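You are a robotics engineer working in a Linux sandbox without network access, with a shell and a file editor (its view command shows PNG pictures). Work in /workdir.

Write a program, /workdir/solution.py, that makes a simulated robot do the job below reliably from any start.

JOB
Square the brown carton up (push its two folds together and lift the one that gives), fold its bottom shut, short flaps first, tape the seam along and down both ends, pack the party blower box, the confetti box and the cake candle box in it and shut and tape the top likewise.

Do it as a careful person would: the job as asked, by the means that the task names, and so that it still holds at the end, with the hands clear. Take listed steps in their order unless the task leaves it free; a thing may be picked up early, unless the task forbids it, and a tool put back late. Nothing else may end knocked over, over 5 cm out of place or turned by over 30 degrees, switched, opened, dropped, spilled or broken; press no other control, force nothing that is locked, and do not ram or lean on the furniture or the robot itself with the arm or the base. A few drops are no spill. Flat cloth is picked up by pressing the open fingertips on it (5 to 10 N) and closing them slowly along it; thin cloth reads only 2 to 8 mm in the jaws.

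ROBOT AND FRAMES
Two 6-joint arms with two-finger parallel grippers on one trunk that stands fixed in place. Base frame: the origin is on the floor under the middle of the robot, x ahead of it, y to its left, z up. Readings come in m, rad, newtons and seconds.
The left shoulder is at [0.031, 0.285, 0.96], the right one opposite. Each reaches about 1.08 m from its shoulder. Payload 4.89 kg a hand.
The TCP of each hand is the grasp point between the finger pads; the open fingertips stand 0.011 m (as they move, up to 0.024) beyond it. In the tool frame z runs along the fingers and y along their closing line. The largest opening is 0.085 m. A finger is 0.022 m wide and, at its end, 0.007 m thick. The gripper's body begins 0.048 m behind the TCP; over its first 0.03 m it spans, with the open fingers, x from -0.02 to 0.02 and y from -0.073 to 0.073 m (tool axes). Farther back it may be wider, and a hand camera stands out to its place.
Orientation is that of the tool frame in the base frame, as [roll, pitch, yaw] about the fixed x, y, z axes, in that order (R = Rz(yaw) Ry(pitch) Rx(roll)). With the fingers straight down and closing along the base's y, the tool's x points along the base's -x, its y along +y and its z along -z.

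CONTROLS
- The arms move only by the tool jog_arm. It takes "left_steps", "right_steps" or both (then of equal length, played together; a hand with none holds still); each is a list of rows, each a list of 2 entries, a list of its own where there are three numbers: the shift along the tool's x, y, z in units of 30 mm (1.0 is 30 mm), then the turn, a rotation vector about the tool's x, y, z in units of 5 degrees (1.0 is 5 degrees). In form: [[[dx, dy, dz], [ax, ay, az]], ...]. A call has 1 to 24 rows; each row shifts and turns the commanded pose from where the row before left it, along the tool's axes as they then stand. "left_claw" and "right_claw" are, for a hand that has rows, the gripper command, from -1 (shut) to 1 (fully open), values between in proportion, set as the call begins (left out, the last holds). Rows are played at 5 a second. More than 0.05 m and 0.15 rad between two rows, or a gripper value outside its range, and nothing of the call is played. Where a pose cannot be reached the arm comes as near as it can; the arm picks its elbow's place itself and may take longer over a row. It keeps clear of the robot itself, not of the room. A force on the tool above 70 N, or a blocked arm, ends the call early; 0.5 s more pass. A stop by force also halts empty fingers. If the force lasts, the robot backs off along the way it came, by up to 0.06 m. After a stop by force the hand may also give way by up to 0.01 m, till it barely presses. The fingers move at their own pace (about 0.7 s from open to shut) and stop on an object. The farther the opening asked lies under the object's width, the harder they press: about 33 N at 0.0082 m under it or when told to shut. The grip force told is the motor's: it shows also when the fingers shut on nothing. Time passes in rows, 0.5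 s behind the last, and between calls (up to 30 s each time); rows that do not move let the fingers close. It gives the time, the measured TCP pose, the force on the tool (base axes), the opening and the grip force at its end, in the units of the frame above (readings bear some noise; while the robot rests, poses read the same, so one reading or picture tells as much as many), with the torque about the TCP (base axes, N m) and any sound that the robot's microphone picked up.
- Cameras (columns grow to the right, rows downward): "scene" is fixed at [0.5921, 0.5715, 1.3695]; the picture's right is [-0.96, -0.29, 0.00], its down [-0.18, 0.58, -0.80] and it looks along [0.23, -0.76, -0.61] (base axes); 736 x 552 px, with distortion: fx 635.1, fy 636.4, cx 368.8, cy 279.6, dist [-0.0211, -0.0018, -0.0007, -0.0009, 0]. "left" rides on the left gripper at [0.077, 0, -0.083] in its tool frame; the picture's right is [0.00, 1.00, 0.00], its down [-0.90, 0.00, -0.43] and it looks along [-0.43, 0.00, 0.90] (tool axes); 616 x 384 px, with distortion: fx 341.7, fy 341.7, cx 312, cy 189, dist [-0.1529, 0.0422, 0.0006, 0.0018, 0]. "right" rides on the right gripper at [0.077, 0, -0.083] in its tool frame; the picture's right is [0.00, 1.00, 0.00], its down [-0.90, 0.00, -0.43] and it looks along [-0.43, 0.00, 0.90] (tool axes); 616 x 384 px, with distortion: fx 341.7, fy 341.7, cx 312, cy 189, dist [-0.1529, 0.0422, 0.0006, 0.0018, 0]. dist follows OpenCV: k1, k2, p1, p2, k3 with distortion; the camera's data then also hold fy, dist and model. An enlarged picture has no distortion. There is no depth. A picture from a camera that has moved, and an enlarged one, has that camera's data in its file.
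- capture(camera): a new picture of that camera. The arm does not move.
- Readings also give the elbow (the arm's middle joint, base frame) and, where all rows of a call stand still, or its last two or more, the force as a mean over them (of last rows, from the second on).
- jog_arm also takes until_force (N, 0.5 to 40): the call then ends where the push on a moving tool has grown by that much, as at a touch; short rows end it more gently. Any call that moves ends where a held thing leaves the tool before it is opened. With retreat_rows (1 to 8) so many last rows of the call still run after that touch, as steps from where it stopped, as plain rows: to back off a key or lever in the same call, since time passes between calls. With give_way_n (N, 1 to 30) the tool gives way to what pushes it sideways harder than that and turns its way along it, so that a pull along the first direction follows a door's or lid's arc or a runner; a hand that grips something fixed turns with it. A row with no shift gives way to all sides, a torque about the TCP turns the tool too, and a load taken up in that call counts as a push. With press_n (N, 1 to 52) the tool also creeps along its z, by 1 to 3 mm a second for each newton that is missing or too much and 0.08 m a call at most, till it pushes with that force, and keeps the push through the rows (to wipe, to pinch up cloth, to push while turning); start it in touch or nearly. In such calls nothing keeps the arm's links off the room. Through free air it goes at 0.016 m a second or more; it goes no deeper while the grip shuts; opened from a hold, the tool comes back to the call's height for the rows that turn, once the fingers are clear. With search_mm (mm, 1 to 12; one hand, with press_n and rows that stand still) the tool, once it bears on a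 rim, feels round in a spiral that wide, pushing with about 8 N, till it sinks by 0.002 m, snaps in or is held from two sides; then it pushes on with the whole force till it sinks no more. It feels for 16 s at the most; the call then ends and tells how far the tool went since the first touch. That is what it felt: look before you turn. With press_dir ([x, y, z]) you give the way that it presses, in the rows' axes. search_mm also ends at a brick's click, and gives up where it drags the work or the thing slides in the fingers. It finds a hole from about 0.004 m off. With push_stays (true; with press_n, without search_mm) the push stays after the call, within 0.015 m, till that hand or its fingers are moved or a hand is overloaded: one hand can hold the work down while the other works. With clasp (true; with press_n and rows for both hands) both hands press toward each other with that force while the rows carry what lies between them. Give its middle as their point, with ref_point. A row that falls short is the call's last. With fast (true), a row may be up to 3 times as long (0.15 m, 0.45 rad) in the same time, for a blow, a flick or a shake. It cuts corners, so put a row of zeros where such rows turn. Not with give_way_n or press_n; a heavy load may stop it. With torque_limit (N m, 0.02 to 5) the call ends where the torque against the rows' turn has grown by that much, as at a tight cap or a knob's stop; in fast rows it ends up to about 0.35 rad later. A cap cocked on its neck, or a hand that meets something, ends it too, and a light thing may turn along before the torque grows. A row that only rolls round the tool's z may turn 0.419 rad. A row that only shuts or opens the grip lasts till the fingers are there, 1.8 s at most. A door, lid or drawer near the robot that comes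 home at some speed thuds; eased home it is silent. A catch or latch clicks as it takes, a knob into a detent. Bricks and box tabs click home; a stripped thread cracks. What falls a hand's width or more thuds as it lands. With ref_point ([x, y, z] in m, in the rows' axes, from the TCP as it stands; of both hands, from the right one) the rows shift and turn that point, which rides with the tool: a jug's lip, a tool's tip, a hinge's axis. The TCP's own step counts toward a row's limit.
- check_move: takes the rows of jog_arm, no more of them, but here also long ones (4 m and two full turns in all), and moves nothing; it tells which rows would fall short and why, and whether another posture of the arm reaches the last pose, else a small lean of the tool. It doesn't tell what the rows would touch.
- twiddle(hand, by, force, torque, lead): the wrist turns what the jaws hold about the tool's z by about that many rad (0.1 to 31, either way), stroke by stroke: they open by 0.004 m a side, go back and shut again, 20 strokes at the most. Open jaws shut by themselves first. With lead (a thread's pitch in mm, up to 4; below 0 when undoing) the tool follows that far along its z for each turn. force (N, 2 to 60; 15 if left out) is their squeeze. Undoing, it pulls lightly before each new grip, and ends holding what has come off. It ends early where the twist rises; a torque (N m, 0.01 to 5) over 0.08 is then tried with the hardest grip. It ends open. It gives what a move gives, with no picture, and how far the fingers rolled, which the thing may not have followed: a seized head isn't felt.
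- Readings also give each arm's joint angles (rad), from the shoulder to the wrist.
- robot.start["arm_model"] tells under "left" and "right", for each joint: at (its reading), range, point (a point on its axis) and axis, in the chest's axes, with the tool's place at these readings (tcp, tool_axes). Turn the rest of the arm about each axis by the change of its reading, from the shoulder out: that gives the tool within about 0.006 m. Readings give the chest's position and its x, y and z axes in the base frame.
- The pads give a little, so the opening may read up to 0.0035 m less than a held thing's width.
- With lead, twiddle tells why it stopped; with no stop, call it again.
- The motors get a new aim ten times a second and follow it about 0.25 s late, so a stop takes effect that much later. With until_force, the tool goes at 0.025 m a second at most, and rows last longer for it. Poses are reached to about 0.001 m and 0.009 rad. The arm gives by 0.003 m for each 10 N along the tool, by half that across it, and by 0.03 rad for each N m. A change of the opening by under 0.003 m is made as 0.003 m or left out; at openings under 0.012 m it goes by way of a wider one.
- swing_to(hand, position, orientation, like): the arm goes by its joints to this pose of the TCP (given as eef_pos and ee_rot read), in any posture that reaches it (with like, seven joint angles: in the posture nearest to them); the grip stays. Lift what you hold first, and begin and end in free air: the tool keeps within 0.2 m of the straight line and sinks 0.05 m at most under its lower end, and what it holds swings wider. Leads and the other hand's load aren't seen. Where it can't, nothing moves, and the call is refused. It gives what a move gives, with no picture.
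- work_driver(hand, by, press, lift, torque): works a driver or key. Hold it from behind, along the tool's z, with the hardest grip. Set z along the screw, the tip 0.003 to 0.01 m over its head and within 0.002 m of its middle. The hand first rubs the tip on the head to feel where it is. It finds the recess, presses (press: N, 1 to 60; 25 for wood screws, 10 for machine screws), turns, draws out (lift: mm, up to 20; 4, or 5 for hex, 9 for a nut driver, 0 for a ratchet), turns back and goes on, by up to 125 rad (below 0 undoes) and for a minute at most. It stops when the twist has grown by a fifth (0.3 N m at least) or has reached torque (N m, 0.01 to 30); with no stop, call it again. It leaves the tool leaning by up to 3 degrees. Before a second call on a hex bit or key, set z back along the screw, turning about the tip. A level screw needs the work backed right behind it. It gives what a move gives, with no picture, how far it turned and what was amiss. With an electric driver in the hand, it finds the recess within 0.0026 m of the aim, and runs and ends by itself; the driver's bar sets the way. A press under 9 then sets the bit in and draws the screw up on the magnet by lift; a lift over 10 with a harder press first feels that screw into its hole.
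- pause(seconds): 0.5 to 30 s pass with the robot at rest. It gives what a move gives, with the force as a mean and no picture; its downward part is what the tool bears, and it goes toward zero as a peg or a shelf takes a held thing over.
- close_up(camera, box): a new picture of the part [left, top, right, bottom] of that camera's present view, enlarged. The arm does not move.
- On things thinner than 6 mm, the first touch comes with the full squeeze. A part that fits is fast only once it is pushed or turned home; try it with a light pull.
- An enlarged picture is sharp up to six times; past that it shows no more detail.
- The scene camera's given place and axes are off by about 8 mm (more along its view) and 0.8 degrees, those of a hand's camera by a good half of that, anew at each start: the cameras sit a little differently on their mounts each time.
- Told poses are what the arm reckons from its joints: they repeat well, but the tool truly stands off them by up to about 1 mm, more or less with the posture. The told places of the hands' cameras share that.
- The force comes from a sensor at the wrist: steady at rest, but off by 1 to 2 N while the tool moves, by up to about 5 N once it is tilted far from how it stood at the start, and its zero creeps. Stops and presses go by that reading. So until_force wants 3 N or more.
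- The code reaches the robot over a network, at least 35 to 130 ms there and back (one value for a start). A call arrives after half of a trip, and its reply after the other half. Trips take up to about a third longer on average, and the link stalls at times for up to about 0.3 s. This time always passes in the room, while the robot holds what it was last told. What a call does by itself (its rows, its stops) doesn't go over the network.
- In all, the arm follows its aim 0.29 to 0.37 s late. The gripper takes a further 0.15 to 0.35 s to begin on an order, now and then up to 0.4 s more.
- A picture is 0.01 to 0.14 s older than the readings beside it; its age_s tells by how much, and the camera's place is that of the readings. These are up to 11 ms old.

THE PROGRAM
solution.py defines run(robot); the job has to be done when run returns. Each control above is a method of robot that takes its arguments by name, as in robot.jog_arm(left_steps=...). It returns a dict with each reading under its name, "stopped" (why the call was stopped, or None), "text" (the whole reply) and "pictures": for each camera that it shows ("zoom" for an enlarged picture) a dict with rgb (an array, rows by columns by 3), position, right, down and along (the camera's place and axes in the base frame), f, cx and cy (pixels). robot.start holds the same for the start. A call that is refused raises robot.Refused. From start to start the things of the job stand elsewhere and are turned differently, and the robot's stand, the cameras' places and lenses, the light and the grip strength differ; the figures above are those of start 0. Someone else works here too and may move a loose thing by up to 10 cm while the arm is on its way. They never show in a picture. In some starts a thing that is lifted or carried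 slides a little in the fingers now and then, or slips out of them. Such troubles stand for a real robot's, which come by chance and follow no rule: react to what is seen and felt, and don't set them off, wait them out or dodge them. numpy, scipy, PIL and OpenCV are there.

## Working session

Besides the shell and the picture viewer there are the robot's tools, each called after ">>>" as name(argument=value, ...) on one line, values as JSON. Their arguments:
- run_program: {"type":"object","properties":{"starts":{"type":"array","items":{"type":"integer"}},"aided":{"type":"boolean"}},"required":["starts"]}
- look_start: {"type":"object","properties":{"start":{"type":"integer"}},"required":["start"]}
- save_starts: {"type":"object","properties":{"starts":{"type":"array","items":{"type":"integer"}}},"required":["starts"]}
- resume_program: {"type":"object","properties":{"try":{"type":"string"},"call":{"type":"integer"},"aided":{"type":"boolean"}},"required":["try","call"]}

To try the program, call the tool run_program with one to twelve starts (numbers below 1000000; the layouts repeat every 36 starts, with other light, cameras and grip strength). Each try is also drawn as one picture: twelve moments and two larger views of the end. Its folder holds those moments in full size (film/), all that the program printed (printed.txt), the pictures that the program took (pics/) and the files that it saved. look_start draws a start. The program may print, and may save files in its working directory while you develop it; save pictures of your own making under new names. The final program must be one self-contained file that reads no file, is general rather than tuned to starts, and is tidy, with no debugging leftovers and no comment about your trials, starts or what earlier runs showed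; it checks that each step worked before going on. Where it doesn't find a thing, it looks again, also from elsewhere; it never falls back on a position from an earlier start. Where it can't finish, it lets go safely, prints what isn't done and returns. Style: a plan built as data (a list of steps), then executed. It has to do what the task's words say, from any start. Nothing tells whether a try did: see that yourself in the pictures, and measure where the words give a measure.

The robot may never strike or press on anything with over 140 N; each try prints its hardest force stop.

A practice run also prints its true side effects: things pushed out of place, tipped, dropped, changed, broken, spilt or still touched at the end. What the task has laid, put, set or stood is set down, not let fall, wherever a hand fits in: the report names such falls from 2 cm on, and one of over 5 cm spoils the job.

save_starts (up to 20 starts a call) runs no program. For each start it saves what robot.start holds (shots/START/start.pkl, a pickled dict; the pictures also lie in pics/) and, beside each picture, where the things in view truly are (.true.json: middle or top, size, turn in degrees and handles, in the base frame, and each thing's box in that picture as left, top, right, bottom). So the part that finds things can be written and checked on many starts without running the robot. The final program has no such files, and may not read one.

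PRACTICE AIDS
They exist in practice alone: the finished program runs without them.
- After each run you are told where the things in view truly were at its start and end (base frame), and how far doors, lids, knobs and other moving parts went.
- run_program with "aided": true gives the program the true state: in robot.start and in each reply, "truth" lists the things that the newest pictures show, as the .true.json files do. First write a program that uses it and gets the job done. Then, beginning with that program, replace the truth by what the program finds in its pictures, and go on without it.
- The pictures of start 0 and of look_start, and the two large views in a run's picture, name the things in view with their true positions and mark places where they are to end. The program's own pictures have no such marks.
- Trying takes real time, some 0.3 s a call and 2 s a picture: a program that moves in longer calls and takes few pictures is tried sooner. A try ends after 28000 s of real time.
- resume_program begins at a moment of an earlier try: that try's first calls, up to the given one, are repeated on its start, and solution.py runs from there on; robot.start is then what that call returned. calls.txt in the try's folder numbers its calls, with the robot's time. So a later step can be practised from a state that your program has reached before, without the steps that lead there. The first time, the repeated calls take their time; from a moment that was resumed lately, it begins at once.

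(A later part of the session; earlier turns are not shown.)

```bash
cd /workdir && cat src/d_vision.py
```

```text
# ---------------------------------------------------------------- seeing

CORNERS = np.array(list(product((-1.0, 1.0), repeat=3)))
TABLE_MIDDLE = CORNERS * (0.15, 0.42, 0) + (0.84, -0.18, TABLE)
# The table's colour as the logarithms of red to green, of blue to green and of green; the things' by hue and strength.
MINT = (-0.19, -0.05, 5.25)
TINTS = {"party blower box": (181, 11, 0.4, 0.55), "confetti box": (-83, 11, 0.4, 0.55), "cake candle box": (35, 10, 0.15, 0.25),
         "tape": (-58, 16, 0.58, 0.72)}


def ramp(value, low, high):
    return np.clip((value - low) / (high - low), 0, 1)


def corners_of(block):
    return apply(block.pose, CORNERS * block.half)


def sample(image, pixels):
    """An image's values at (column, row) places, given as an array of rows by columns by 2."""
    return cv2.remap(image, pixels.astype(np.float32), None, cv2.INTER_LINEAR)


# How far a hand camera sits off its told place (m, degrees), and a matrix that weighs changes of that.
Mount = namedtuple("Mount", "error weight")
TOLD_MOUNT = Mount(np.zeros(6), np.diag(1 / np.array([0.004] * 3 + [0.45] * 3)))


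class View:
    """A picture without its distortion. Its colours are told by hue, strength and light.

    The table is the gauge for them: its colour here is added to the swatches, those of this camera's earlier pictures.
    """

    def __init__(self, picture, swatches):
        self.told = self.pose = pose_of(picture["position"], np.column_stack([picture[axis] for axis in ("right", "down", "along")]))
        lens = np.array([[picture["f"], 0, picture["cx"]], [0, picture.get("fy", picture["f"]), picture["cy"]], [0, 0, 1]])
        self.focal, self.centre = 0.92 * picture["f"], lens[:2, 2]
        wider = np.array([[self.focal, 0, self.centre[0]], [0, self.focal, self.centre[1]], [0, 0, 1]])
        layers = np.dstack([picture["rgb"], np.ones(picture["rgb"].shape[:2])]).astype(np.float32)
        layers = cv2.undistort(layers, lens, np.array(picture.get("dist", np.zeros(5)), float), None, wider)
        self.rgb = cv2.GaussianBlur(layers[..., :3], (0, 0), 0.7)
        red, green, blue = np.log(self.rgb + 4).transpose(2, 0, 1)
        u, v = red - green, blue - green
        mint = (u + v < -0.13) & (u > -0.42) & (np.abs(v) < 0.22) & (green > 4.2) & (self.cover([TABLE_MIDDLE]) > 0)
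        if mint.mean() > 0.02:
            swatches.append((np.median(u[mint]), np.median(v[mint]), np.percentile(green[mint], 75)))
        gauge = np.median(swatches or [MINT], axis=0)
        u, v = u - gauge[0] + MINT[0], v - gauge[1] + MINT[1]
        self.hue, self.strength, self.light = np.degrees(np.arctan2(v, u)), np.hypot(u, v), green - gauge[2]
        black = ramp(self.light, -1.0, -1.3) * ramp(self.strength, 0.25, 0.15)
        self.telling = np.float32(cv2.erode(np.float32(layers[..., 3] > 0.99), np.ones((5, 5))) * (1 - black))
        self.screen = 0

    def remounted(self, error):
        """The same picture for a camera that sits off its told place by that much."""
        view = copy(self)
        view.pose = self.told @ shift(*error[:3]) @ turn(*error[3:])
        return view

    def screened(self, blocks):
        """The same picture, in which nothing speaks against a thing where these blocks may hide it."""
        view = copy(self)
        view.screen = self.cover([corners_of(block) for block in blocks])
        return view

    def pixels(self, points):
        local = apply(inverse(self.pose), points)
        return local[..., :2] / np.maximum(local[..., 2:], 0.01) * self.focal + self.centre

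    def on_level(self, pixels, height, frame=np.eye(4)):
        """Where the rays through these pixels meet that height of a frame."""
        pose = inverse(frame) @ self.pose
        rays = np.insert((np.asarray(pixels) - self.centre) / self.focal, 2, 1, axis=-1) @ pose[:3, :3].T
        return pose[:3, 3] + rays * (height - pose[2, 3]) / np.minimum(rays[..., 2:], -1e-3)

    def cover(self, solids):
        """The mask of the picture that these convex solids, each given by its corners, would fill."""
        mask = np.zeros(self.rgb.shape[:2], np.uint8)
        for solid in solids:
            cv2.fillConvexPoly(mask, cv2.convexHull(np.clip(self.pixels(solid) * 8, -30000, 30000).astype(np.int32)), 1, shift=3)
        return mask

    def tinted(self, hue, width, weak, strong):
        return ramp(np.abs(wrap(self.hue - hue)), 1.4 * width, width) * ramp(self.strength, weak, strong)

    def colour(self, name):
        """How much each pixel has the colour of that thing, from 0 to 1."""
        if name == "table":
            return self.tinted(-162, 22, 0.08, 0.13) * ramp(self.strength, 0.5, 0.38)
        if name == "board":
            return self.tinted(-62, 18, 0.12, 0.17) * ramp(self.strength, 0.42, 0.34) * ramp(self.light, -0.7, -0.5)
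        if name == "carton":
            return self.tinted(-55, 22, 0.2, 0.3) * (1 - ramp(self.strength, 0.42, 0.33) * ramp(self.light, -0.5, -0.35))
        if name == "gun":
            return np.maximum(self.colour("tape"), self.tinted(-4, 14, 0.3, 0.5))
        return self.tinted(*TINTS[name])

    def patches(self, name):
        """The outlines of the patches of a thing's colour."""
        mask = cv2.morphologyEx(np.uint8(self.colour(name) * self.telling > 0.5), cv2.MORPH_CLOSE, np.ones((9, 9)))
        return cv2.findContours(mask, cv2.RETR_EXTERNAL, cv2.CHAIN_APPROX_SIMPLE)[0]

    def evidence(self, name):
        """Maps that are 1 where a pixel speaks for that thing, -1 against it and 0 where it tells nothing.

        A box's patches are filled in for its labels. The second map is for the gun's side plate, where that hides its colour.
        """
        own = self.colour(name)
        if name in BOXES:
            filled = np.zeros(own.shape, np.uint8)
            for patch in self.patches(name):
                cv2.fillConvexPoly(filled, cv2.convexHull(patch), 1)
            own = np.maximum(own, cv2.erode(filled, np.ones((5, 5))))
            table = self.colour("table") * ramp(self.light, 0.15, 0.05)
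            against = np.maximum.reduce([self.colour(other) for other in ("board", "carton", *BOXES) if other != name] + [table])
        else:
            against = np.maximum(self.colour("table"), 0.15) if name == "board" else 1.0
        body = np.float32((own - (1 - own) * against * (1 - self.screen)) * self.telling)
        return [body, -body - np.float32(0.5 * own)]


def sought_at(name, place):
    """Whether the thing may lie there: over the table, and a box not on the tape gun's side."""
    return 0.53 < place[0] < 1.15 and (-0.38 if name in BOXES else -0.9) < place[1] < 0.5


def blobs(views, name, height, most=3):
    """Where the largest patches of a thing's colour lie, taken to be at that height."""
    places = []
    for view in views:
        mask = cv2.morphologyEx(np.uint8(view.colour(name) * view.telling > 0.5), cv2.MORPH_CLOSE, np.ones((9, 9)))
        _, _, stats, centres = cv2.connectedComponentsWithStats(mask)
        largest = [k for k in 1 + np.argsort(-stats[1:, cv2.CC_STAT_AREA])[:most] if stats[k, cv2.CC_STAT_AREA] > 60]
        places += [view.on_level(centres[k], height)[:2] for k in largest]
    return [place for place in places if sought_at(name, place)]


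Fit = namedtuple("Fit", "thing score match")
HUB, HANDLE_FRONT = np.array([-0.1035, 0.059, 0.024]), -0.1655
SOLIDS = {"gun": [CORNERS * (0.066, 0.011, 0.018) + (-0.229, 0.033, 0),
                  np.array([HUB + (ROLL * cos(angle), ROLL * sin(angle), z) for angle in range(0, 360, 12) for z in (0, -0.048)])],
          "board": [CORNERS * BOARD / 2]}
SIDE_PLATE = np.array([(x, y, -0.028) for x, y in ((-0.182, 0.017), (-0.182, 0.075), (-0.074, 0.076), (0.013, 0.005), (0.004, -0.008))])


def solids_of(name, thing):
    """For each map of a thing's evidence, the convex solids that should cover it."""
    if name == "carton":
        return [[corners_of(plate) for plate in thing.plates()]]
    if name in BOXES:
        return [[corners_of(box_block(name, thing))]]
    solids, plate = [apply(thing, solid) for solid in SOLIDS[name]], [apply(thing, SIDE_PLATE)]
    return [solids + plate, plate] if thing[2, 2] < -0.7 else [solids]


def fit_shape(views, name, placed, starts, steps, tries=3):
    """Climbs from the best starts to the values for which the thing, as placed(values) has it, covers the most evidence.

    The match is the share of its picture that has its colour, in the second best view or the only one.
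    """
    maps = [view.evidence(name) for view in views]
    colours = [np.maximum(layers[0], 0) for layers in maps]

    def tally(values, views=views, maps=maps):
        shape = solids_of(name, placed(values))
        masks = [(image, view.cover(solids)) for view, layers in zip(views, maps) for image, solids in zip(layers, shape)]
        return sum(cv2.mean(image, mask)[0] * cv2.countNonZero(mask) for image, mask in masks)

    def climb(values):
        best, scale = tally(values), 1.0
        while scale > 0.04:
            before = best
            for step in np.vstack([np.diag(steps), -np.diag(steps)]) * scale:
                while (score := tally(values + step)) > best:
                    values, best = values + step, score
            scale *= 0.5 if best == before else 1.0
        matches = [tally(values, [view], [[colour, -colour]]) / max(400.0, tally(values, [view], [[view.telling, -view.telling]]))
                   for view, colour in zip(views, colours)]
        return Fit(placed(values), best, min(sorted(matches)[-2:], default=0.0))
    starts = sorted(np.array(starts, float), key=partial(tally, maps=[[-colour, colour] for colour in colours]))
    return max((climb(values) for values in starts[:tries]), key=lambda fit: fit.score, default=Fit(None, 0.0, 0.0))


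def steepness(view, pixels, normals, reach):
    """Along lines through the pixels, in half pixels: their places, and how fast the colour changes there."""
    lines = pixels[:, None] + np.arange(-reach, reach + 0.1, 0.5)[:, None] * normals[:, None]
    return lines, np.linalg.norm(sample(view.rgb, lines + 0.7 * normals[:, None]) - sample(view.rgb, lines - 0.7 * normals[:, None]), axis=2)


def outline_marks(view, plates, reach):
    """Points on the carton's outline as (plate, place in it), with their normals and where the picture has that edge."""
    marks, normals = [], []
    for index, plate in enumerate(plates):
        seen = view.pixels(corners_of(plate))
        hull = cv2.convexHull(np.float32(seen), returnPoints=False).ravel()
        for a, b in zip(hull, np.roll(hull, -1)):
            side = seen[b] - seen[a]
            for share in np.arange(4, np.hypot(*side) - 4, 4) / np.hypot(*side):
                marks.append((index, *(CORNERS[a] + share * (CORNERS[b] - CORNERS[a])) * plate.half))
                normals.append(unit((side[1], -side[0])))
    marks, normals = np.array(marks), np.array(normals)
    lines, steep = steepness(view, view.pixels(marked_points(plates, marks)), normals, reach)
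    brown, beside = np.float32(view.colour("carton")), 2.5 * normals[:, None]
    step = sample(brown, lines - beside) - sample(brown, lines + beside)
    rows, best = np.arange(len(marks)), np.argmax(steep * ramp(step, 0.3, 0.7), axis=1)
    around = np.clip(best[:, None] + np.arange(-2, 3), 0, steep.shape[1] - 1)
    pull = steep[rows[:, None], around] - steep[rows[:, None], around].min(axis=1, keepdims=True) + 1e-6
    edges = np.einsum("nk,nkd->nd", pull / pull.sum(axis=1, keepdims=True), lines[rows[:, None], around])
    outside = lines[:, [steep.shape[1] // 2]] + beside
    bare = sample(view.cover([corners_of(plate) for plate in plates]), outside)[:, 0] == 0
    told = sample(view.telling, outside + beside)[:, 0] > 0.8
    good = bare & told & (step[rows, best] > 0.6)
    return marks[good], normals[good], edges[good], np.sum(bare & told)


def marked_points(plates, marks):
    poses = np.array([plate.pose for plate in plates])[marks[:, 0].astype(int)]
    return np.einsum("nij,nj->ni", poses[:, :3, :3], marks[:, 1:]) + poses[:, :3, 3]


def fit_outline(views, carton, mount):
    """Fits the carton's outline and with it the camera's mount. Returns both and the share of the outline that shows."""
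    first = np.array([carton.x, carton.y, carton.heading, carton.corner, *carton.flaps])
    slack = np.array([0.02, 0.02, 5, 5 if carton.corner > 10 else 0.1, 2, 2, 2, 2])

    def shaped(values):
        return replace(carton, x=values[0], y=values[1], heading=values[2], corner=values[3], flaps=tuple(values[4:8]))

    def misses(values):
        plates = shaped(values).plates()
        return np.concatenate([np.sum((view.remounted(values[8:]).pixels(marked_points(plates, marks)) - edges) * normals, axis=1)
                               for view, (marks, normals, edges, _) in zip(views, found)])

    def residuals(values):
        miss = misses(values)
        soft = np.sign(miss) * np.sqrt(np.log1p((miss / 0.8) ** 2)) * 0.5
        return np.concatenate([soft, (values[:8] - first) / slack, mount.weight @ (values[8:] - mount.error)])
    values = np.concatenate([first, mount.error])
    for reach in (9, 5, 3):
        found = [outline_marks(view.remounted(values[8:]), shaped(values).plates(), reach) for view in views]
        result = least_squares(residuals, values, x_scale=np.concatenate([slack, [0.004] * 3, [0.45] * 3]), ftol=1e-4)
        values = result.x
    spread = np.linalg.inv(result.jac.T @ result.jac)[8:, 8:]
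    share = np.sum(np.abs(misses(values)) < 1.5) / max(100, sum(marks[3] for marks in found))
    return shaped(values), Mount(values[8:], np.linalg.cholesky(np.linalg.inv(spread)).T), share


def hidden(view, points, blocks):
    """Which points lie behind one of the blocks."""
    behind = np.zeros(len(points), bool)
    for block in blocks:
        eye, way = apply(inverse(block.pose), view.pose[:3, 3]), (points - view.pose[:3, 3]) @ block.pose[:3, :3] + 1e-9
        a, b = (-block.half - eye) / way, (block.half - eye) / way
        enter = np.minimum(a, b).max(axis=1)
        behind |= (enter < np.maximum(a, b).min(axis=1)) & (enter < 0.99)
    return behind


def fit_flaps(views, carton):
    """Tries each flap at all folds, for the one where its free edge shows and the card's colour is covered best."""
    maps = [view.evidence("carton")[0] for view in views]

    def folded(wall, fold):
        return replace(carton, flaps=carton.flaps[:wall] + (fold,) + carton.flaps[wall + 1:])

    def score(wall, fold):
        plates = folded(wall, fold).plates()
        solids, flap = [corners_of(plate) for plate in plates], plates.pop(3 * wall + 1)
        edge = apply(flap.pose, np.linspace((-0.9, 0, 1), (0.9, 0, 1), 24) * flap.half)
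        total = -0.04 * abs(fold - carton.flaps[wall])
        for view, image in zip(views, maps):
            pixels = view.pixels(edge)
            normals = np.tile(unit((pixels[-1] - pixels[0])[::-1] * (1, -1)), (len(edge), 1))
            lines, steep = steepness(view, pixels, normals, 2)
            contrast = (steep / (sample(view.rgb, lines).mean(axis=2) + 15)).max(axis=1)
            shown = ~hidden(view, edge, plates) & (sample(view.telling, lines).max(axis=1) > 0.5)
            total += np.sum(np.clip(contrast / 0.15 - 1, -1, 1)[shown]) + np.sum(image * view.cover(solids)) / 60
        return total
    for wall, folds in ((FRONT, range(-60, 92, 3)), (BACK, range(-60, 92, 3)), (LEFT, range(-21, 130, 3)), (RIGHT, range(-21, 130, 3))):
        carton = folded(wall, max([carton.flaps[wall], *map(float, folds)], key=lambda fold: score(wall, fold)))
    return carton


def find_carton(views, guess, mount, starts):
    """The carton near the guess or one of these (x, y, heading), as fit_outline gives it."""
    def shaped(values):
        return replace(guess, x=values[0], y=values[1], heading=values[2], corner=float(np.clip(values[3], 2, 178)))
    starts = [(guess.x + x, guess.y + y, guess.heading) for x, y in product((0, -0.06, 0.06), repeat=2)] + list(starts)
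    carton = fit_shape(views, "carton", shaped, [(*start, guess.corner) for start in starts], (0.012, 0.012, 5, 6), tries=2).thing
    if not carton.lying and min(carton.flaps) < 80:
        carton = fit_flaps(views, carton)
    return fit_outline(views, carton, mount)


def find_table(views):
    """The x of the table's near edge and the y of its left end."""
    xs, ys = np.arange(0.4, 0.8, 0.0025), np.arange(-0.5, 0.4, 0.005)
    grid = np.stack([*np.meshgrid(xs, ys), np.full((len(ys), len(xs)), TABLE)], axis=-1)
    maps = [np.float32((2 * np.maximum(view.colour("table"), view.colour("carton")) - 1) * view.telling) for view in views]
    votes = np.sign(sum(sample(image, view.pixels(grid)) for view, image in zip(views, maps)))
    edge = np.argmin(np.cumsum(votes[ys < 0.2].sum(axis=0)))
    return xs[edge], ys[np.argmax(np.cumsum(np.percentile(votes[:, edge:edge + 28], 70, axis=1)))]


def find_resting(views, name, rests, places):
    """The best fit of a thing that lies in one of these rests near one of these (x, y, heading)."""
    fits = [fit_shape(views, name, lambda values: flat_pose(*values) @ rest, places, (0.008, 0.008, 6)) for rest in rests]
    return max(fits, key=lambda fit: fit.score)


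def all_ways(places, period=180, aheads=(0.0,)):
    """Starts for a fit at all headings, with the thing's middle so far ahead of one of the places."""
    return [(x + ahead * cos(heading), y + ahead * sin(heading), heading) for (x, y), heading, ahead in product(places, range(0, period, 20), aheads)]


def search(views, name, rests, **ways):
    """The best fit of a thing at any group of patches of its colour."""
    places, fits = blobs(views, name, TABLE + 0.03), [Fit(None, 0.0, 0.0)]
    while places:
        near = [np.linalg.norm(place - places[0]) < 0.12 for place in places]
        fit = find_resting(views, name, rests, all_ways(compress(places, near), **ways))
        if sought_at(name, np.vstack(solids_of(name, fit.thing)[0]).mean(axis=0)):
            fits.append(fit)
        places = list(compress(places, np.logical_not(near)))
    return max(fits, key=lambda fit: fit.score * min(fit.match, 0.3))


def find_tumbled(views, name, near, plates):
    """The best fit of a box near that point: flat, on its side or on its end, at any height and tilt."""
    def placed(rest, values):
        return flat_pose(*values[:4]) @ turn(*np.clip(values[4:], -40, 40)) @ rest

    def between(view, plate):
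        return np.prod(apply(inverse(plate.pose), [view.pose[:3, 3], near])[:, 1]) < 0
    views = [view.screened([plate for plate in plates if between(view, plate)]) for view in views]
    starts = [(*way, z, 0, 0) for z in TABLE + np.array([0.02, 0.05, 0.08])
              for way in all_ways(place for place in blobs(views, name, z + 0.01, most=1) if np.linalg.norm(place - near[:2]) < 0.08)]
    return max((fit_shape(views, name, partial(placed, rest), starts, (0.008, 0.008, 6, 0.008, 6, 6)) for rest in BOX_RESTS), key=lambda fit: fit.score)


# Flat, upside down, on its edge with the roll down and with the roll up.
GUN_RESTS = [shift(z=height) @ turn(y=nod) @ turn(x=roll) @ shift(*-GUN_MIDDLE)
             for height, nod, roll in ((GUN_HEIGHT, 0, 0), (GUN_HEIGHT, 0, 180), (0.0526, -20.7, -90), (0.047, -6.6, 90))]


def box_slide(view, name, tool, in_hand):
    """How far a held box lies along its length from where it was gripped."""
    fit = fit_shape([view], name, lambda values: tool @ in_hand @ shift(values[0], 0, values[1]) @ turn(y=values[2]),
                    [(x, 0, nod) for x, nod in product(np.arange(-0.03, 0.031, 0.01), (0, -8, 8))], (0.003, 0.003, 2))
    return (inverse(tool @ in_hand) @ fit.thing)[0, 3] if fit.match > 0.3 else 0.0


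def gun_marks(view, gun):
    """Pixels on the dark ring round the held gun's hub, and on the front of its handle."""
    spokes = view.pixels(apply(gun, [HUB + np.outer(np.linspace(0.024, 0.052, 200), (cos(angle), sin(angle), 0)) for angle in range(90, 271, 10)]))
    light = cv2.GaussianBlur(sample(view.rgb.sum(axis=2), spokes), (41, 1), 5)
    lines = view.pixels(apply(gun, [np.linspace((-0.185, y, 0.018), (-0.145, y, 0.018), 200) for y in (0.03, 0.033, 0.036)]))
    red = sample(np.float32(view.tinted(-4, 14, 0.3, 0.5)), lines)
    return (spokes[np.arange(len(spokes)), light.argmin(axis=1)], lines[np.arange(len(lines)), np.cumsum(red - 0.5, axis=1).argmax(axis=1)])


def gun_gauge(view, gun, marks):
    """What these marks measure on a gun in that pose: the ring's radii and where the handle ends."""
    ring, front = (view.on_level(pixels, height, gun) for pixels, height in zip(marks, (HUB[2], 0.018)))
    return np.concatenate([np.linalg.norm(ring - HUB, axis=1), front[:, 0]])


def slid_gun(view, tool, in_hand, gauge, slack=(0.006, 0.003, 0.006, 5)):
    """The gun in the tool frame after a slide between the pads, for which it measures that gauge, and how far it misses.

    The pads' sideways give is fitted too, but left out of the result.
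    """
    def slid(values):
        return shift(*values[:3]) @ turn(y=values[3]) @ in_hand

    def residuals(values):
        return np.concatenate([(gun_gauge(view, tool @ slid(values), marks) - gauge) / 0.0004, values / slack])
    values = np.zeros(4)
    for _ in range(3):
        marks = gun_marks(view, tool @ slid(values))
        values = least_squares(residuals, values, x_scale=slack, loss="soft_l1").x
    return slid(values * (1, 0, 1, 1)), 0.0004 * np.median(np.abs(residuals(values)))


def tape_gaps(views, carton):
    """The parts of the seam, and of the walls under its ends, on which none of these views shows tape."""
    top, end = carton.rim + CARD / 2, LONG / 2 + CARD / 2
    parts = {f"stretch {k + 1} of the seam": (np.linspace((0, y - 0.015, top), (0, y + 0.015, top), 9), UP) for k, y in enumerate((-0.08, -0.04, 0, 0.04, 0.08))}
    for name, way in (("the left end", 1), ("the right end", -1)):
        parts[name] = (np.linspace((0, way * end, top - 0.014), (0, way * end, top - 0.034), 9), (0, way, 0))

    def shows(view, line, normal):
        strips = apply(carton.frame, [line + (x, 0, 0) for x in (-0.007, 0.007, -0.052, 0.052)])
        if unit(view.pose[:3, 3] - strips.mean(axis=(0, 1))) @ carton.frame[:3, :3] @ normal < 0.3:
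            return False
        strength, light = (np.median(sample(image, view.pixels(strips)), axis=1) for image in (view.strength, view.light))
        return np.all((strength[:2] > strength[2:].min() + 0.2) | (light[:2] > light[2:].max() + 0.25))
    return [name for name, part in parts.items() if not any(shows(view, *part) for view in views)]
```

```bash
cd /workdir && cat dev/gunsim.py dev/dry2.py dev/x_drop.py dev/ed.py dev/build.py; diff <(cat dev/src_066/f_steps.py) src/f_steps.py | head -150
```

```text
"""gunsim.py: random fallen guns, righted on the kinematic stand-in"""
import sys; sys.argv,args=sys.argv[:1],sys.argv[1:]
src=open('/workdir/dev/dry2.py').read(); exec(src[:src.index("if __name__")])
import builtins
def settle(g):
    m=g@shift(*GUN_MIDDLE)
    if g[2,2]>0.7: return flat_pose(*place_of(m))@GUN_RESTS[0]
    return flat_pose(*place_of(m))@GUN_RESTS[2]
def case(k):
    R=np.random.default_rng(k); S=k%36; r=Fake(S); r.S=S; j=Job(r); j.find_things(0,0); w=j.world; r.tag='tape'
    w.carton=replace(w.carton,corner=90.,lying=False,flaps=(45.,90.,45.,90.),sealed=True); w.carton=w.carton.at(work_place(j)); w.gun_home=working_grip(j)@inverse(GUN_GRIP)
    while True:
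        rest=R.integers(4); w.gun=flat_pose(R.uniform(w.edge+0.06,1.0),R.uniform(-0.68,-0.3),R.uniform(-180,180))@GUN_RESTS[rest]
        if min(gap_between(b,w.carton.block) for b in gun_blocks(flat_pose(*place_of(w.gun@shift(*GUN_MIDDLE)))@GUN_RESTS[0]))>0: break
    first=np.round(place_of(w.gun@shift(*GUN_MIDDLE)),2); n=[0]
    def survey(): n[0]+=1; w.gun=settle(w.gun); j.arms.retire(*HANDS)
    j.survey=survey; j.arms.take=lambda h,*a:(r.w.update({h:0.022}),j.arms.holding.update({h:('gun',0)})); t=time.time()
    try: j.arms.retire(*HANDS); ready_gun(j); put_gun_back(j); out='ok'
    except Trouble as e: out=str(e)
    bad=[x for x in r.report() if 'tab' in x or 'ik' in x or 'own' in x or 'jump' in x]
    return out,'%d rest %d %s fetches %d cpu %.0f %s %s'%(k,rest,first,n[0],time.time()-t,out,bad) if out!='ok' or bad or time.time()-t>15 else ''
if __name__=='__main__':
    from multiprocessing import Pool
    with Pool(2) as P: Rs=P.map(case,range(int(args[0])))
    builtins.print('\n'.join([r[1] for r in Rs if r[1]][:30])); builtins.print(Counter(r[0] for r in Rs))
"""dry2.py [starts]: runs the plan on a kinematic stand-in and reports clearances per step"""
import sys,json,pickle,os,time
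sys.path.insert(0,'/workdir/dev')
from build import source
from layouts import things,start
exec(compile(source(notes=True),'solution','exec'))
A=open('/workdir/dev/aid.py').read(); exec(A[A.index('def show'):A.index('RESUME = None')])
EDGE=json.load(open('/workdir/dev/edges.json'))
MORE=json.load(open('/workdir/dev/more.json')) if os.path.exists('/workdir/dev/more.json') else {}
class Fake:
    class Refused(Exception): pass
    def __init__(s,S):
        st=start(S); s.cmd={h:pose_of(st[h+'_eef_pos'],Rotation.from_euler('xyz',st[h+'_ee_rot']).as_matrix()) for h in HANDS}
        s.q={h:joints_for(h,s.cmd[h]) for h in HANDS}; s.w=dict(left=.085,right=.085); s.t=0; s.calls=0; s.pics=0; s.worst={}; s.tag=''; s.start=s.read()
    def read(s):
        d=dict(time=s.t,stopped=None,text='')
        for h in HANDS:
            q=s.q[h]; d.update({h+'_eef_pos':s.cmd[h][:3,3],h+'_ee_rot':Rotation.from_matrix(s.cmd[h][:3,:3]).as_euler('xyz'),h+'_wrist_force':[0,0,0],h+'_grip_width':s.w[h],h+'_joint angles':[q[0],q[1],0,*q[2:]]})
        return d
    def note(s,k,v):
        w=s.worst.setdefault(s.tag,{}); w[k]=min(w.get(k,9),v)
    def check(s,moved):
        X={}; W=s.job.world
        for h in HANDS:
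            if h in moved:
                q=joints_for(h,s.cmd[h]); H=h[0]
                if q is None: s.note(H+'ik',-1); s.worst[s.tag][H+'ik@']=-s.calls; continue
                s.note(H+'jump',0.6-np.abs(q-s.q[h]).max()); s.q[h]=q; s.note(H+'elb',q[2])
        for h in HANDS:
            C=np.vstack([gripper_balls(s.w[h]),s.job.arms.load[h]]); X[h]=B=arm_balls(h,s.q[h],C); H=h[0]
            if h not in moved: continue
            n=len(B)-len(s.job.arms.load[h]); fingers=np.zeros(len(B),bool); fingers[n-9:n-6]=fingers[n-3:]=True
            O=W.obstacles(); D=lambda b,m=slice(None):(distance_to(b,B[m,:3])-B[m,3]).min()
            s.note(H+'tab',D(O[0],~fingers)); s.note(H+'far',D(O[1])); s.note(H+'stand',D(O[2],slice(7,None)))
            s.note(H+'own',gap_of_balls(B[:17],B[26:]))
            for b in W.left_things(): s.note(H+'things',D(b,~fingers if 'pack' in s.tag else slice(None)))
            for b in W.right_things(): s.note(H+'gun',D(b,~fingers if 'tape' in s.tag else slice(None)))
        s.note('arms',gap_of_balls(X['left'],X['right']))
    def jog_arm(s,**k):
        rows={h:k[h+'_steps'] for h in HANDS if k.get(h+'_steps')}; s.calls+=1
        for h in rows:
            if k.get(h+'_claw') is not None: s.w[h]=0.0425*(k[h+'_claw']+1)
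            if k.get(h+'_claw')==-1 and not np.abs(rows[h]).max()>1e-6: s.w[h]=0.023 if 'tape' in s.tag else 0.0035
            if 0.04<s.w[h]<0.049 and k.get(h+'_claw') is not None and 'pack' in s.tag: s.w[h]+=0.002
        N=len(next(iter(rows.values())))
        for i in range(N):
            for h in rows:
                d,r=rows[h][i]; assert np.linalg.norm(d)*.03<=.05 and np.radians(np.linalg.norm(r)*5)<=.15
                s.cmd[h]=s.cmd[h]@shift(*np.array(d)*.03)@turn(*np.array(r)*5)
            s.t+=.2
            if i%2==0 or i==N-1: s.check(rows)
        s.t+=.7
        return s.read()
    def check_move(s,**k): s.checks=getattr(s,'checks',0)+1; return dict(text='')
    def capture(s,camera): s.pics+=1; return dict(pictures={camera:{}})
    LIM=dict(ik=0,jump=-0.5,elb=0.35,tab=0.008,stand=0.03,own=0.01,arms=0.025)
    def report(s):
        return ['%s: %s'%(t,', '.join(b)) for t,w in s.worst.items() for _ in [w.pop('arms') if 'tape' in t and w['arms']>0 else 0] for b in [['%s %.3f'%(k,v) for k,v in w.items() if v<s.LIM.get(k if k=='arms' else k[1:],0.006)]] if b]
def dry_push(s,newtons,within,give=0.0004,zero=None,**ways):
    s.follow(**{h:shift(*w*within*0.5)@s.aimed[h] for h,w in ways.items()})
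Arms.push=dry_push
def layout(S):
    T=things(S); T.update(MORE.get(str(S),{})); return T
class V:
    def remounted(s,e): return s
def box_slide(*a): return 0
def tape_gaps(*a): return []
class Job(Job):
    def __init__(s,robot): super().__init__(robot); robot.job=s
    def note(s,text): s.robot.tag=text
    def view(s,hand): s.robot.pics+=1; return V()
    def find_things(s,left,right):
        w=s.world; T=layout(s.robot.S); b=T['party blower box']
        if w.carton: return
        c=T.get('brown carton',dict(centre=[.85,-.2],yaw=-90)); f=flat_pose(*c['centre'][:2],c['yaw']+90)@shift(y=-SHORT/2)
        w.carton=Carton(f[0,3],f[1,3],heading_of(f)); w.edge=EDGE[str(s.robot.S)]
        w.gun=true_gun(T.get('red tape gun',dict(centre=[w.edge+.21,f[1,3]-.33],yaw=0)))
        w.board=true_pose(T.get('order board',dict(centre=[*b['centre'][:2],.745],yaw=b['yaw']+2))); w.boxes={n:true_pose(T[n]) for n in BOXES}; w.left_end=corners_of(Block(w.board,np.array(BOARD)/2))[:,1].max()-0.005
    def note_carton(s,views,states,starts=()): s.world.other_states=[]; return True
    def see_gun(s): s.look("right", apply(s.world.gun, (-0.185, 0.04, 0)), 180, 76, 0.38)
    def see_box(s,hand,name): s.view(hand)
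    def study_box(s,name):
        for hand, azimuth in (("right", -165), ("right", -95), ("left", 95), ("left", 165)): s.arms.retire(other_than(hand)); s.look(hand, s.world.boxes[name][:3,3], azimuth, 58, 0.36)
    def gauge_gun(s): s.view('right')
    def grip_on_gun(s,m): s.view('right'); return GUN_GRIP
_rake=rake
def rake(job,name):
    pull=rake_way(job.world,name)[2]; _rake(job,name); job.world.boxes[name]=shift(*pull)@job.world.boxes[name]
def one(S):
    r=Fake(S); r.S=S; t=time.time(); out=[]
    globals()['print']=lambda *a:'is packed' in a[0] or out.append(' '.join(map(str,a))[:110])
    run(r); c=r.job.world.carton
    return '%2d t=%.0f chk %d calls %d pics %d cpu %.0f C(%.2f %.2f) '%(S,r.t,getattr(r,'checks',0),r.calls,r.pics,time.time()-t,c.x,c.y)+' | '.join(r.report()+out)
if __name__=='__main__':
    from multiprocessing import Pool
    for a in sys.argv[1:]:
        if '=' in a: exec(a)
    import builtins
    with Pool(2) as P:
        for l in P.imap(one,[int(a) for a in sys.argv[1:] if '=' not in a] or range(36)): builtins.print(l,flush=True)

# dev only: lets things go in mid-carry, to practise the recoveries
import random
_travel, _done, _rng = Arms.travel, set(), []
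DROP_STEPS = None
def _tr(s, hand, goal, grip=None):
    what, step = s.holding.get(hand, ('',))[0], JOB[0].step
    if not _rng:
        _rng.append(random.Random(int(1e6 * abs(s.robot.start['left_eef_pos'][0] + s.robot.start['right_eef_pos'][1])) + SEED)); r = _rng[0]
        _rng.append(DROP_STEPS or ['pack the ' + n for n in r.sample(list(BOXES), 2)])
    r, steps = _rng
    if what and 'flap' not in what and step in steps and step not in _done and hand == 'right':
        _done.add(step); poses = [arm_at(hand, a)[0] for a in s.way_to(hand, goal)]
        share = r.uniform(0.1, 0.9) if 'gun' in what else min(1.0, r.uniform(0.2, 1.3))
        s.follow(step=0.045, swing=8.3, **{hand: poses[:1 + int(share * (len(poses) - 1))]}); w = s.opening(hand)
        for to in (w + 0.012, w - 0.005):
            s.reading = s.robot.jog_arm(**{hand + '_steps': [[[0, 0, 0], [0, 0, 0]]] * 4, hand + '_claw': to / 0.0425 - 1})
        s.forget_aims(); s.note_empty(hand)
        raise Trouble('INJECTED drop of %s at %.2f, %s' % (what, share, np.round(1000 * s.pose(hand)[:3, 3])))
    return _travel(s, hand, goal, grip)
Arms.travel = _tr
SEED = 7
def edit(p,*pairs):
    s=open(p).read()
    for a,b in pairs:
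        assert s.count(a)==1,(p,a,s.count(a)); s=s.replace(a,b)
    open(p,'w').write(s)
def between(p,a,b,new):
    s=open(p).read(); i=s.index(a); j=s.index(b,i) if b else len(s); open(p,'w').write(s[:i]+new+s[j:])
"""build.py [aid] [extra.py ...]: joins src/ into solution.py"""
import sys,glob,json
sys.path.insert(0,'/workdir/dev')
def source(aid=False,extra=(),notes=False):
    parts=sorted(glob.glob('/workdir/src/[a-z]_*.py')); text=''.join(open(p).read() for p in parts)
    if aid:
        text+=open('/workdir/dev/aid.py').read()
    elif not notes: text=text.replace('            job.note(step.name)\n','')
    for e in extra: text+='\n'+open(e).read()
    return text
if __name__=='__main__':
    a=sys.argv[1:]; t=source('aid' in a,[x for x in a if x!='aid']); compile(t,'solution.py','exec'); open('/workdir/solution.py','w').write(t); print(t.count('\n'),'lines')
274,276c274
<     world = job.world
<     things = world.carton.plates() + world.boxes_besides(None)
<     return reaches("right", [shift(z=share * height) @ grip for share in (1, 0.5, 0)]) and room_for_hand(grip, things) > 0
---
>     return reaches("right", [shift(z=share * height) @ grip for share in (1, 0.5, 0)]) and room_for_hand(grip, job.world.around("gun")) > 0
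516,517c514,515
<     box, _, width, height = as_it_lies(name, pose)
<     return [box @ aim((end * ahead, 0, height / 2 - 0.016), (end * sin(lean), 0, -cos(lean)), (end, 0, 0), fingertip(width))
---
>     box, length, width, height = as_it_lies(name, pose)
>     return [box @ aim((end * ahead * (length > height), 0, height / 2 - 0.016), (end * sin(lean), 0, -cos(lean)), (end, 0, 0), fingertip(width))
524,525c522,524
<     points = np.vstack([apply(shift(z=height) @ grip, hand[:, :3]) for height in (0, 0.05, 0.1)])
<     return min((distance_to(block, points) - np.tile(hand[:, 3], 3)).min() for block in blocks)
---
>     points = apply(grip, hand[:, :3]) + np.arange(0, 0.16, 0.025)[:, None, None] * UP
>     return min((distance_to(block, points) - hand[:, 3]).min() for block in blocks)
> 
526a526,528
> def lift_at(world, box):
>     """How high a box is lifted from there: in the carton or close by it, over the flaps."""
>     return 0.205 - world.floor_under(box) if distance_to(world.carton.block, box[:3, 3]) < 0.02 else 0.1
528c530,531
< def reach_to_spare(hand, grip):
---
> 
> def reach_to_spare(hand, grip, height):
530c533
<     way = [shift(z=0.1) @ grip, grip]
---
>     way = [shift(z=height) @ grip, grip]
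536,537c539
<     around = world.carton.plates() + world.boxes_besides(name)
<     best = (None, 0.0)
---
>     around, height, best = world.around(name), lift_at(world, box), (None, 0.0)
539,540c541,542
<         margin = min(reach_to_spare(hand, grip), 0.012 - 0.0003 * rank)
<         if margin > best[1]:
---
>         margin = min(reach_to_spare(hand, grip, height), 0.012 - 0.0003 * rank)
>         if margin > best[1] and not any(np.all(np.less(apart(grip, failed), (0.01, 8))) for failed in world.failed_grips):
548c550
<     height = 0.1 + 0.12 * world.in_carton(world.boxes[name])
---
>     height = lift_at(world, world.boxes[name])
554c556,558
<     arms.follow(step=0.02, **{hand: shift(z=height - 0.05) @ grip})
---
>     world.handled.add(name)
>     world.failed_grips.append(grip)
>     arms.follow(step=0.02, grips={hand: min(0.08, width + 0.035)}, **{hand: shift(z=height - 0.05) @ grip})
556a561
>     world.failed_grips.clear()
560c565
<     job.put_down = lambda: set_box_down(job, hand, name, in_hand, box, height)
---
>     job.put_down = lambda: set_box_down(job, hand, name, in_hand, box)
565,566c570,576
< def set_box_down(job, hand, name, in_hand, place, height, most_slide=np.inf):
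<     arms = job.arms
---
> def drawn_out(grip, name, place):
>     """Where the open hand goes first: from under a box that is set on an edge it draws back along the fingers."""
>     return grip @ shift(z=-0.03 * (as_it_lies(name, place)[0][2, 2] < cos(LEAST_TILT)))
> 
> 
> def set_box_down(job, hand, name, in_hand, place, most_slide=np.inf):
>     arms, height = job.arms, lift_at(job.world, place)
578c588
<     arms.follow(step=0.02, **{hand: shift(z=height) @ grip})
---
>     arms.follow(step=0.015, **{hand: [drawn_out(arms.aimed[hand], name, place), shift(z=height) @ drawn_out(grip, name, place)]})
581,582c591,595
< def relay_place(world, hand, name, in_hand, roll):
<     """A free place on the table or the board where this hand can set the box, rolled by that much, and the right hand can take it."""
---
> def relay_place(world, hand, name, in_hand):
>     """A free place on the table or the board where this hand can set the box and the right hand can take it.
> 
>     A box that was not lying flat is set on an edge, from where it settles flat.
>     """
584,585c597,598
<     around = others + world.carton.plates()
<     rolled = shift(z=half[1] * sin(roll) + half[2] * (cos(roll) - 1)) @ turn(x=roll)
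---
>     around, rolled = world.around(name), blend(FLAT, rest_of(world.boxes[name]), 0.5)
>     rolled = shift(z=np.abs(rolled[2, :3]) @ half - half[2]) @ rolled
592,593c605,607
<         grip = box.pose @ rolled @ inverse(in_hand)
<         yield reach_to_spare(hand, grip)
---
>         grip, height = box.pose @ rolled @ inverse(in_hand), lift_at(world, box.pose)
>         yield reach_to_spare(hand, grip, height)
>         yield reach_to_spare(hand, drawn_out(grip, name, box.pose @ rolled), height)
611,612c625,627
<     box, others, plates = world.boxes[name], world.boxes_besides(name), world.carton.plates()
<     top, inside, floor = box[:3, 3] + UP * as_it_lies(name, box)[3] / 2, world.in_carton(box), world.floor_under(box)
---
>     box, around = world.boxes[name], world.around(name)
>     frame, _, _, height = as_it_lies(name, box)
>     top, inside, floor = apply(frame, UP * height / 2), world.in_carton(box), world.floor_under(box)
614c629
<     fences = others + plates[::3] + [Block(world.board, np.array(BOARD) / 2)] * int(floor == 0)
---
>     fences = world.boxes_besides(name) + world.carton.plates()[::3] + [Block(world.board, np.array(BOARD) / 2)] * int(floor == 0)
629c644
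<         if all(reach_to_spare(hand, pose) > 0.01 and room_for_hand(pose, others + plates, 0.0) > 0.003 for pose in (touch, shift(*pull) @ touch)):
---
>         if all(reach_to_spare(hand, pose, lift_at(world, box)) > 0.01 and room_for_hand(pose, around, 0.0) > 0.003 for pose in (touch, shift(*pull) @ touch)):
636c651
<     arms, height = job.arms, 0.1 + 0.12 * job.world.in_carton(job.world.boxes[name])
---
>     arms, height = job.arms, lift_at(job.world, job.world.boxes[name])
637a653
>     job.world.handled.add(name)
651c667,691
<     return box[2, 2] > 0.7 and abs(box[0, 3]) < 0.022 and abs(box[1, 3]) + abs(box[1, 0]) * BOXES[name][0] / 2 < 0.012
---
>     on_stack = box[2, 2] > cos(LEAST_TILT) and abs(box[2, 3] - BOXES[name][2] / 2 - world.stack) < 0.005
>     return on_stack and abs(box[0, 3]) < 0.022 and abs(box[1, 3]) + abs(box[1, 0]) * BOXES[name][0] / 2 < 0.012
> 
> 
> def bring_nearer(job, name):
>     """Sets a box on the stack in the carton or, where the right hand cannot take it as it lies, lays it ready for that."""
>     world = job.world
>     flat = rest_of(world.boxes[name]) is FLAT
>     ways = [("right", PACKING_GRIP)] * flat + [("left", ANY_GRIP), ("right", ANY_GRIP)]
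>     for hand, styles in ways:
>         grip, _ = best_grip(world, hand, name, world.boxes[name], styles)
>         if grip is not None:
>             break
>     else:
>         return rake(job, name)
>     job.arms.retire(other_than(hand))
>     in_hand = pick_box(job, hand, name, grip)
>     if styles == PACKING_GRIP:
>         place = world.carton.frame @ shift(z=world.stack + BOXES[name][2] / 2) @ turn(z=180 * (in_hand[0, 0] > 0))
>         set_box_down(job, hand, name, in_hand, place, most_slide=0.012)
>         job.see_box(hand, name)
>     else:
>         set_box_down(job, hand, name, in_hand, relay_place(world, hand, name, in_hand))
>         if not flat:
>             job.survey()
655,657c695,696
<     """Sets a box on the stack in the carton. Where the right hand cannot take it as it lies, it is first laid ready for it."""
<     arms, world = job.arms, job.world
<     for _ in range(8):
---
```

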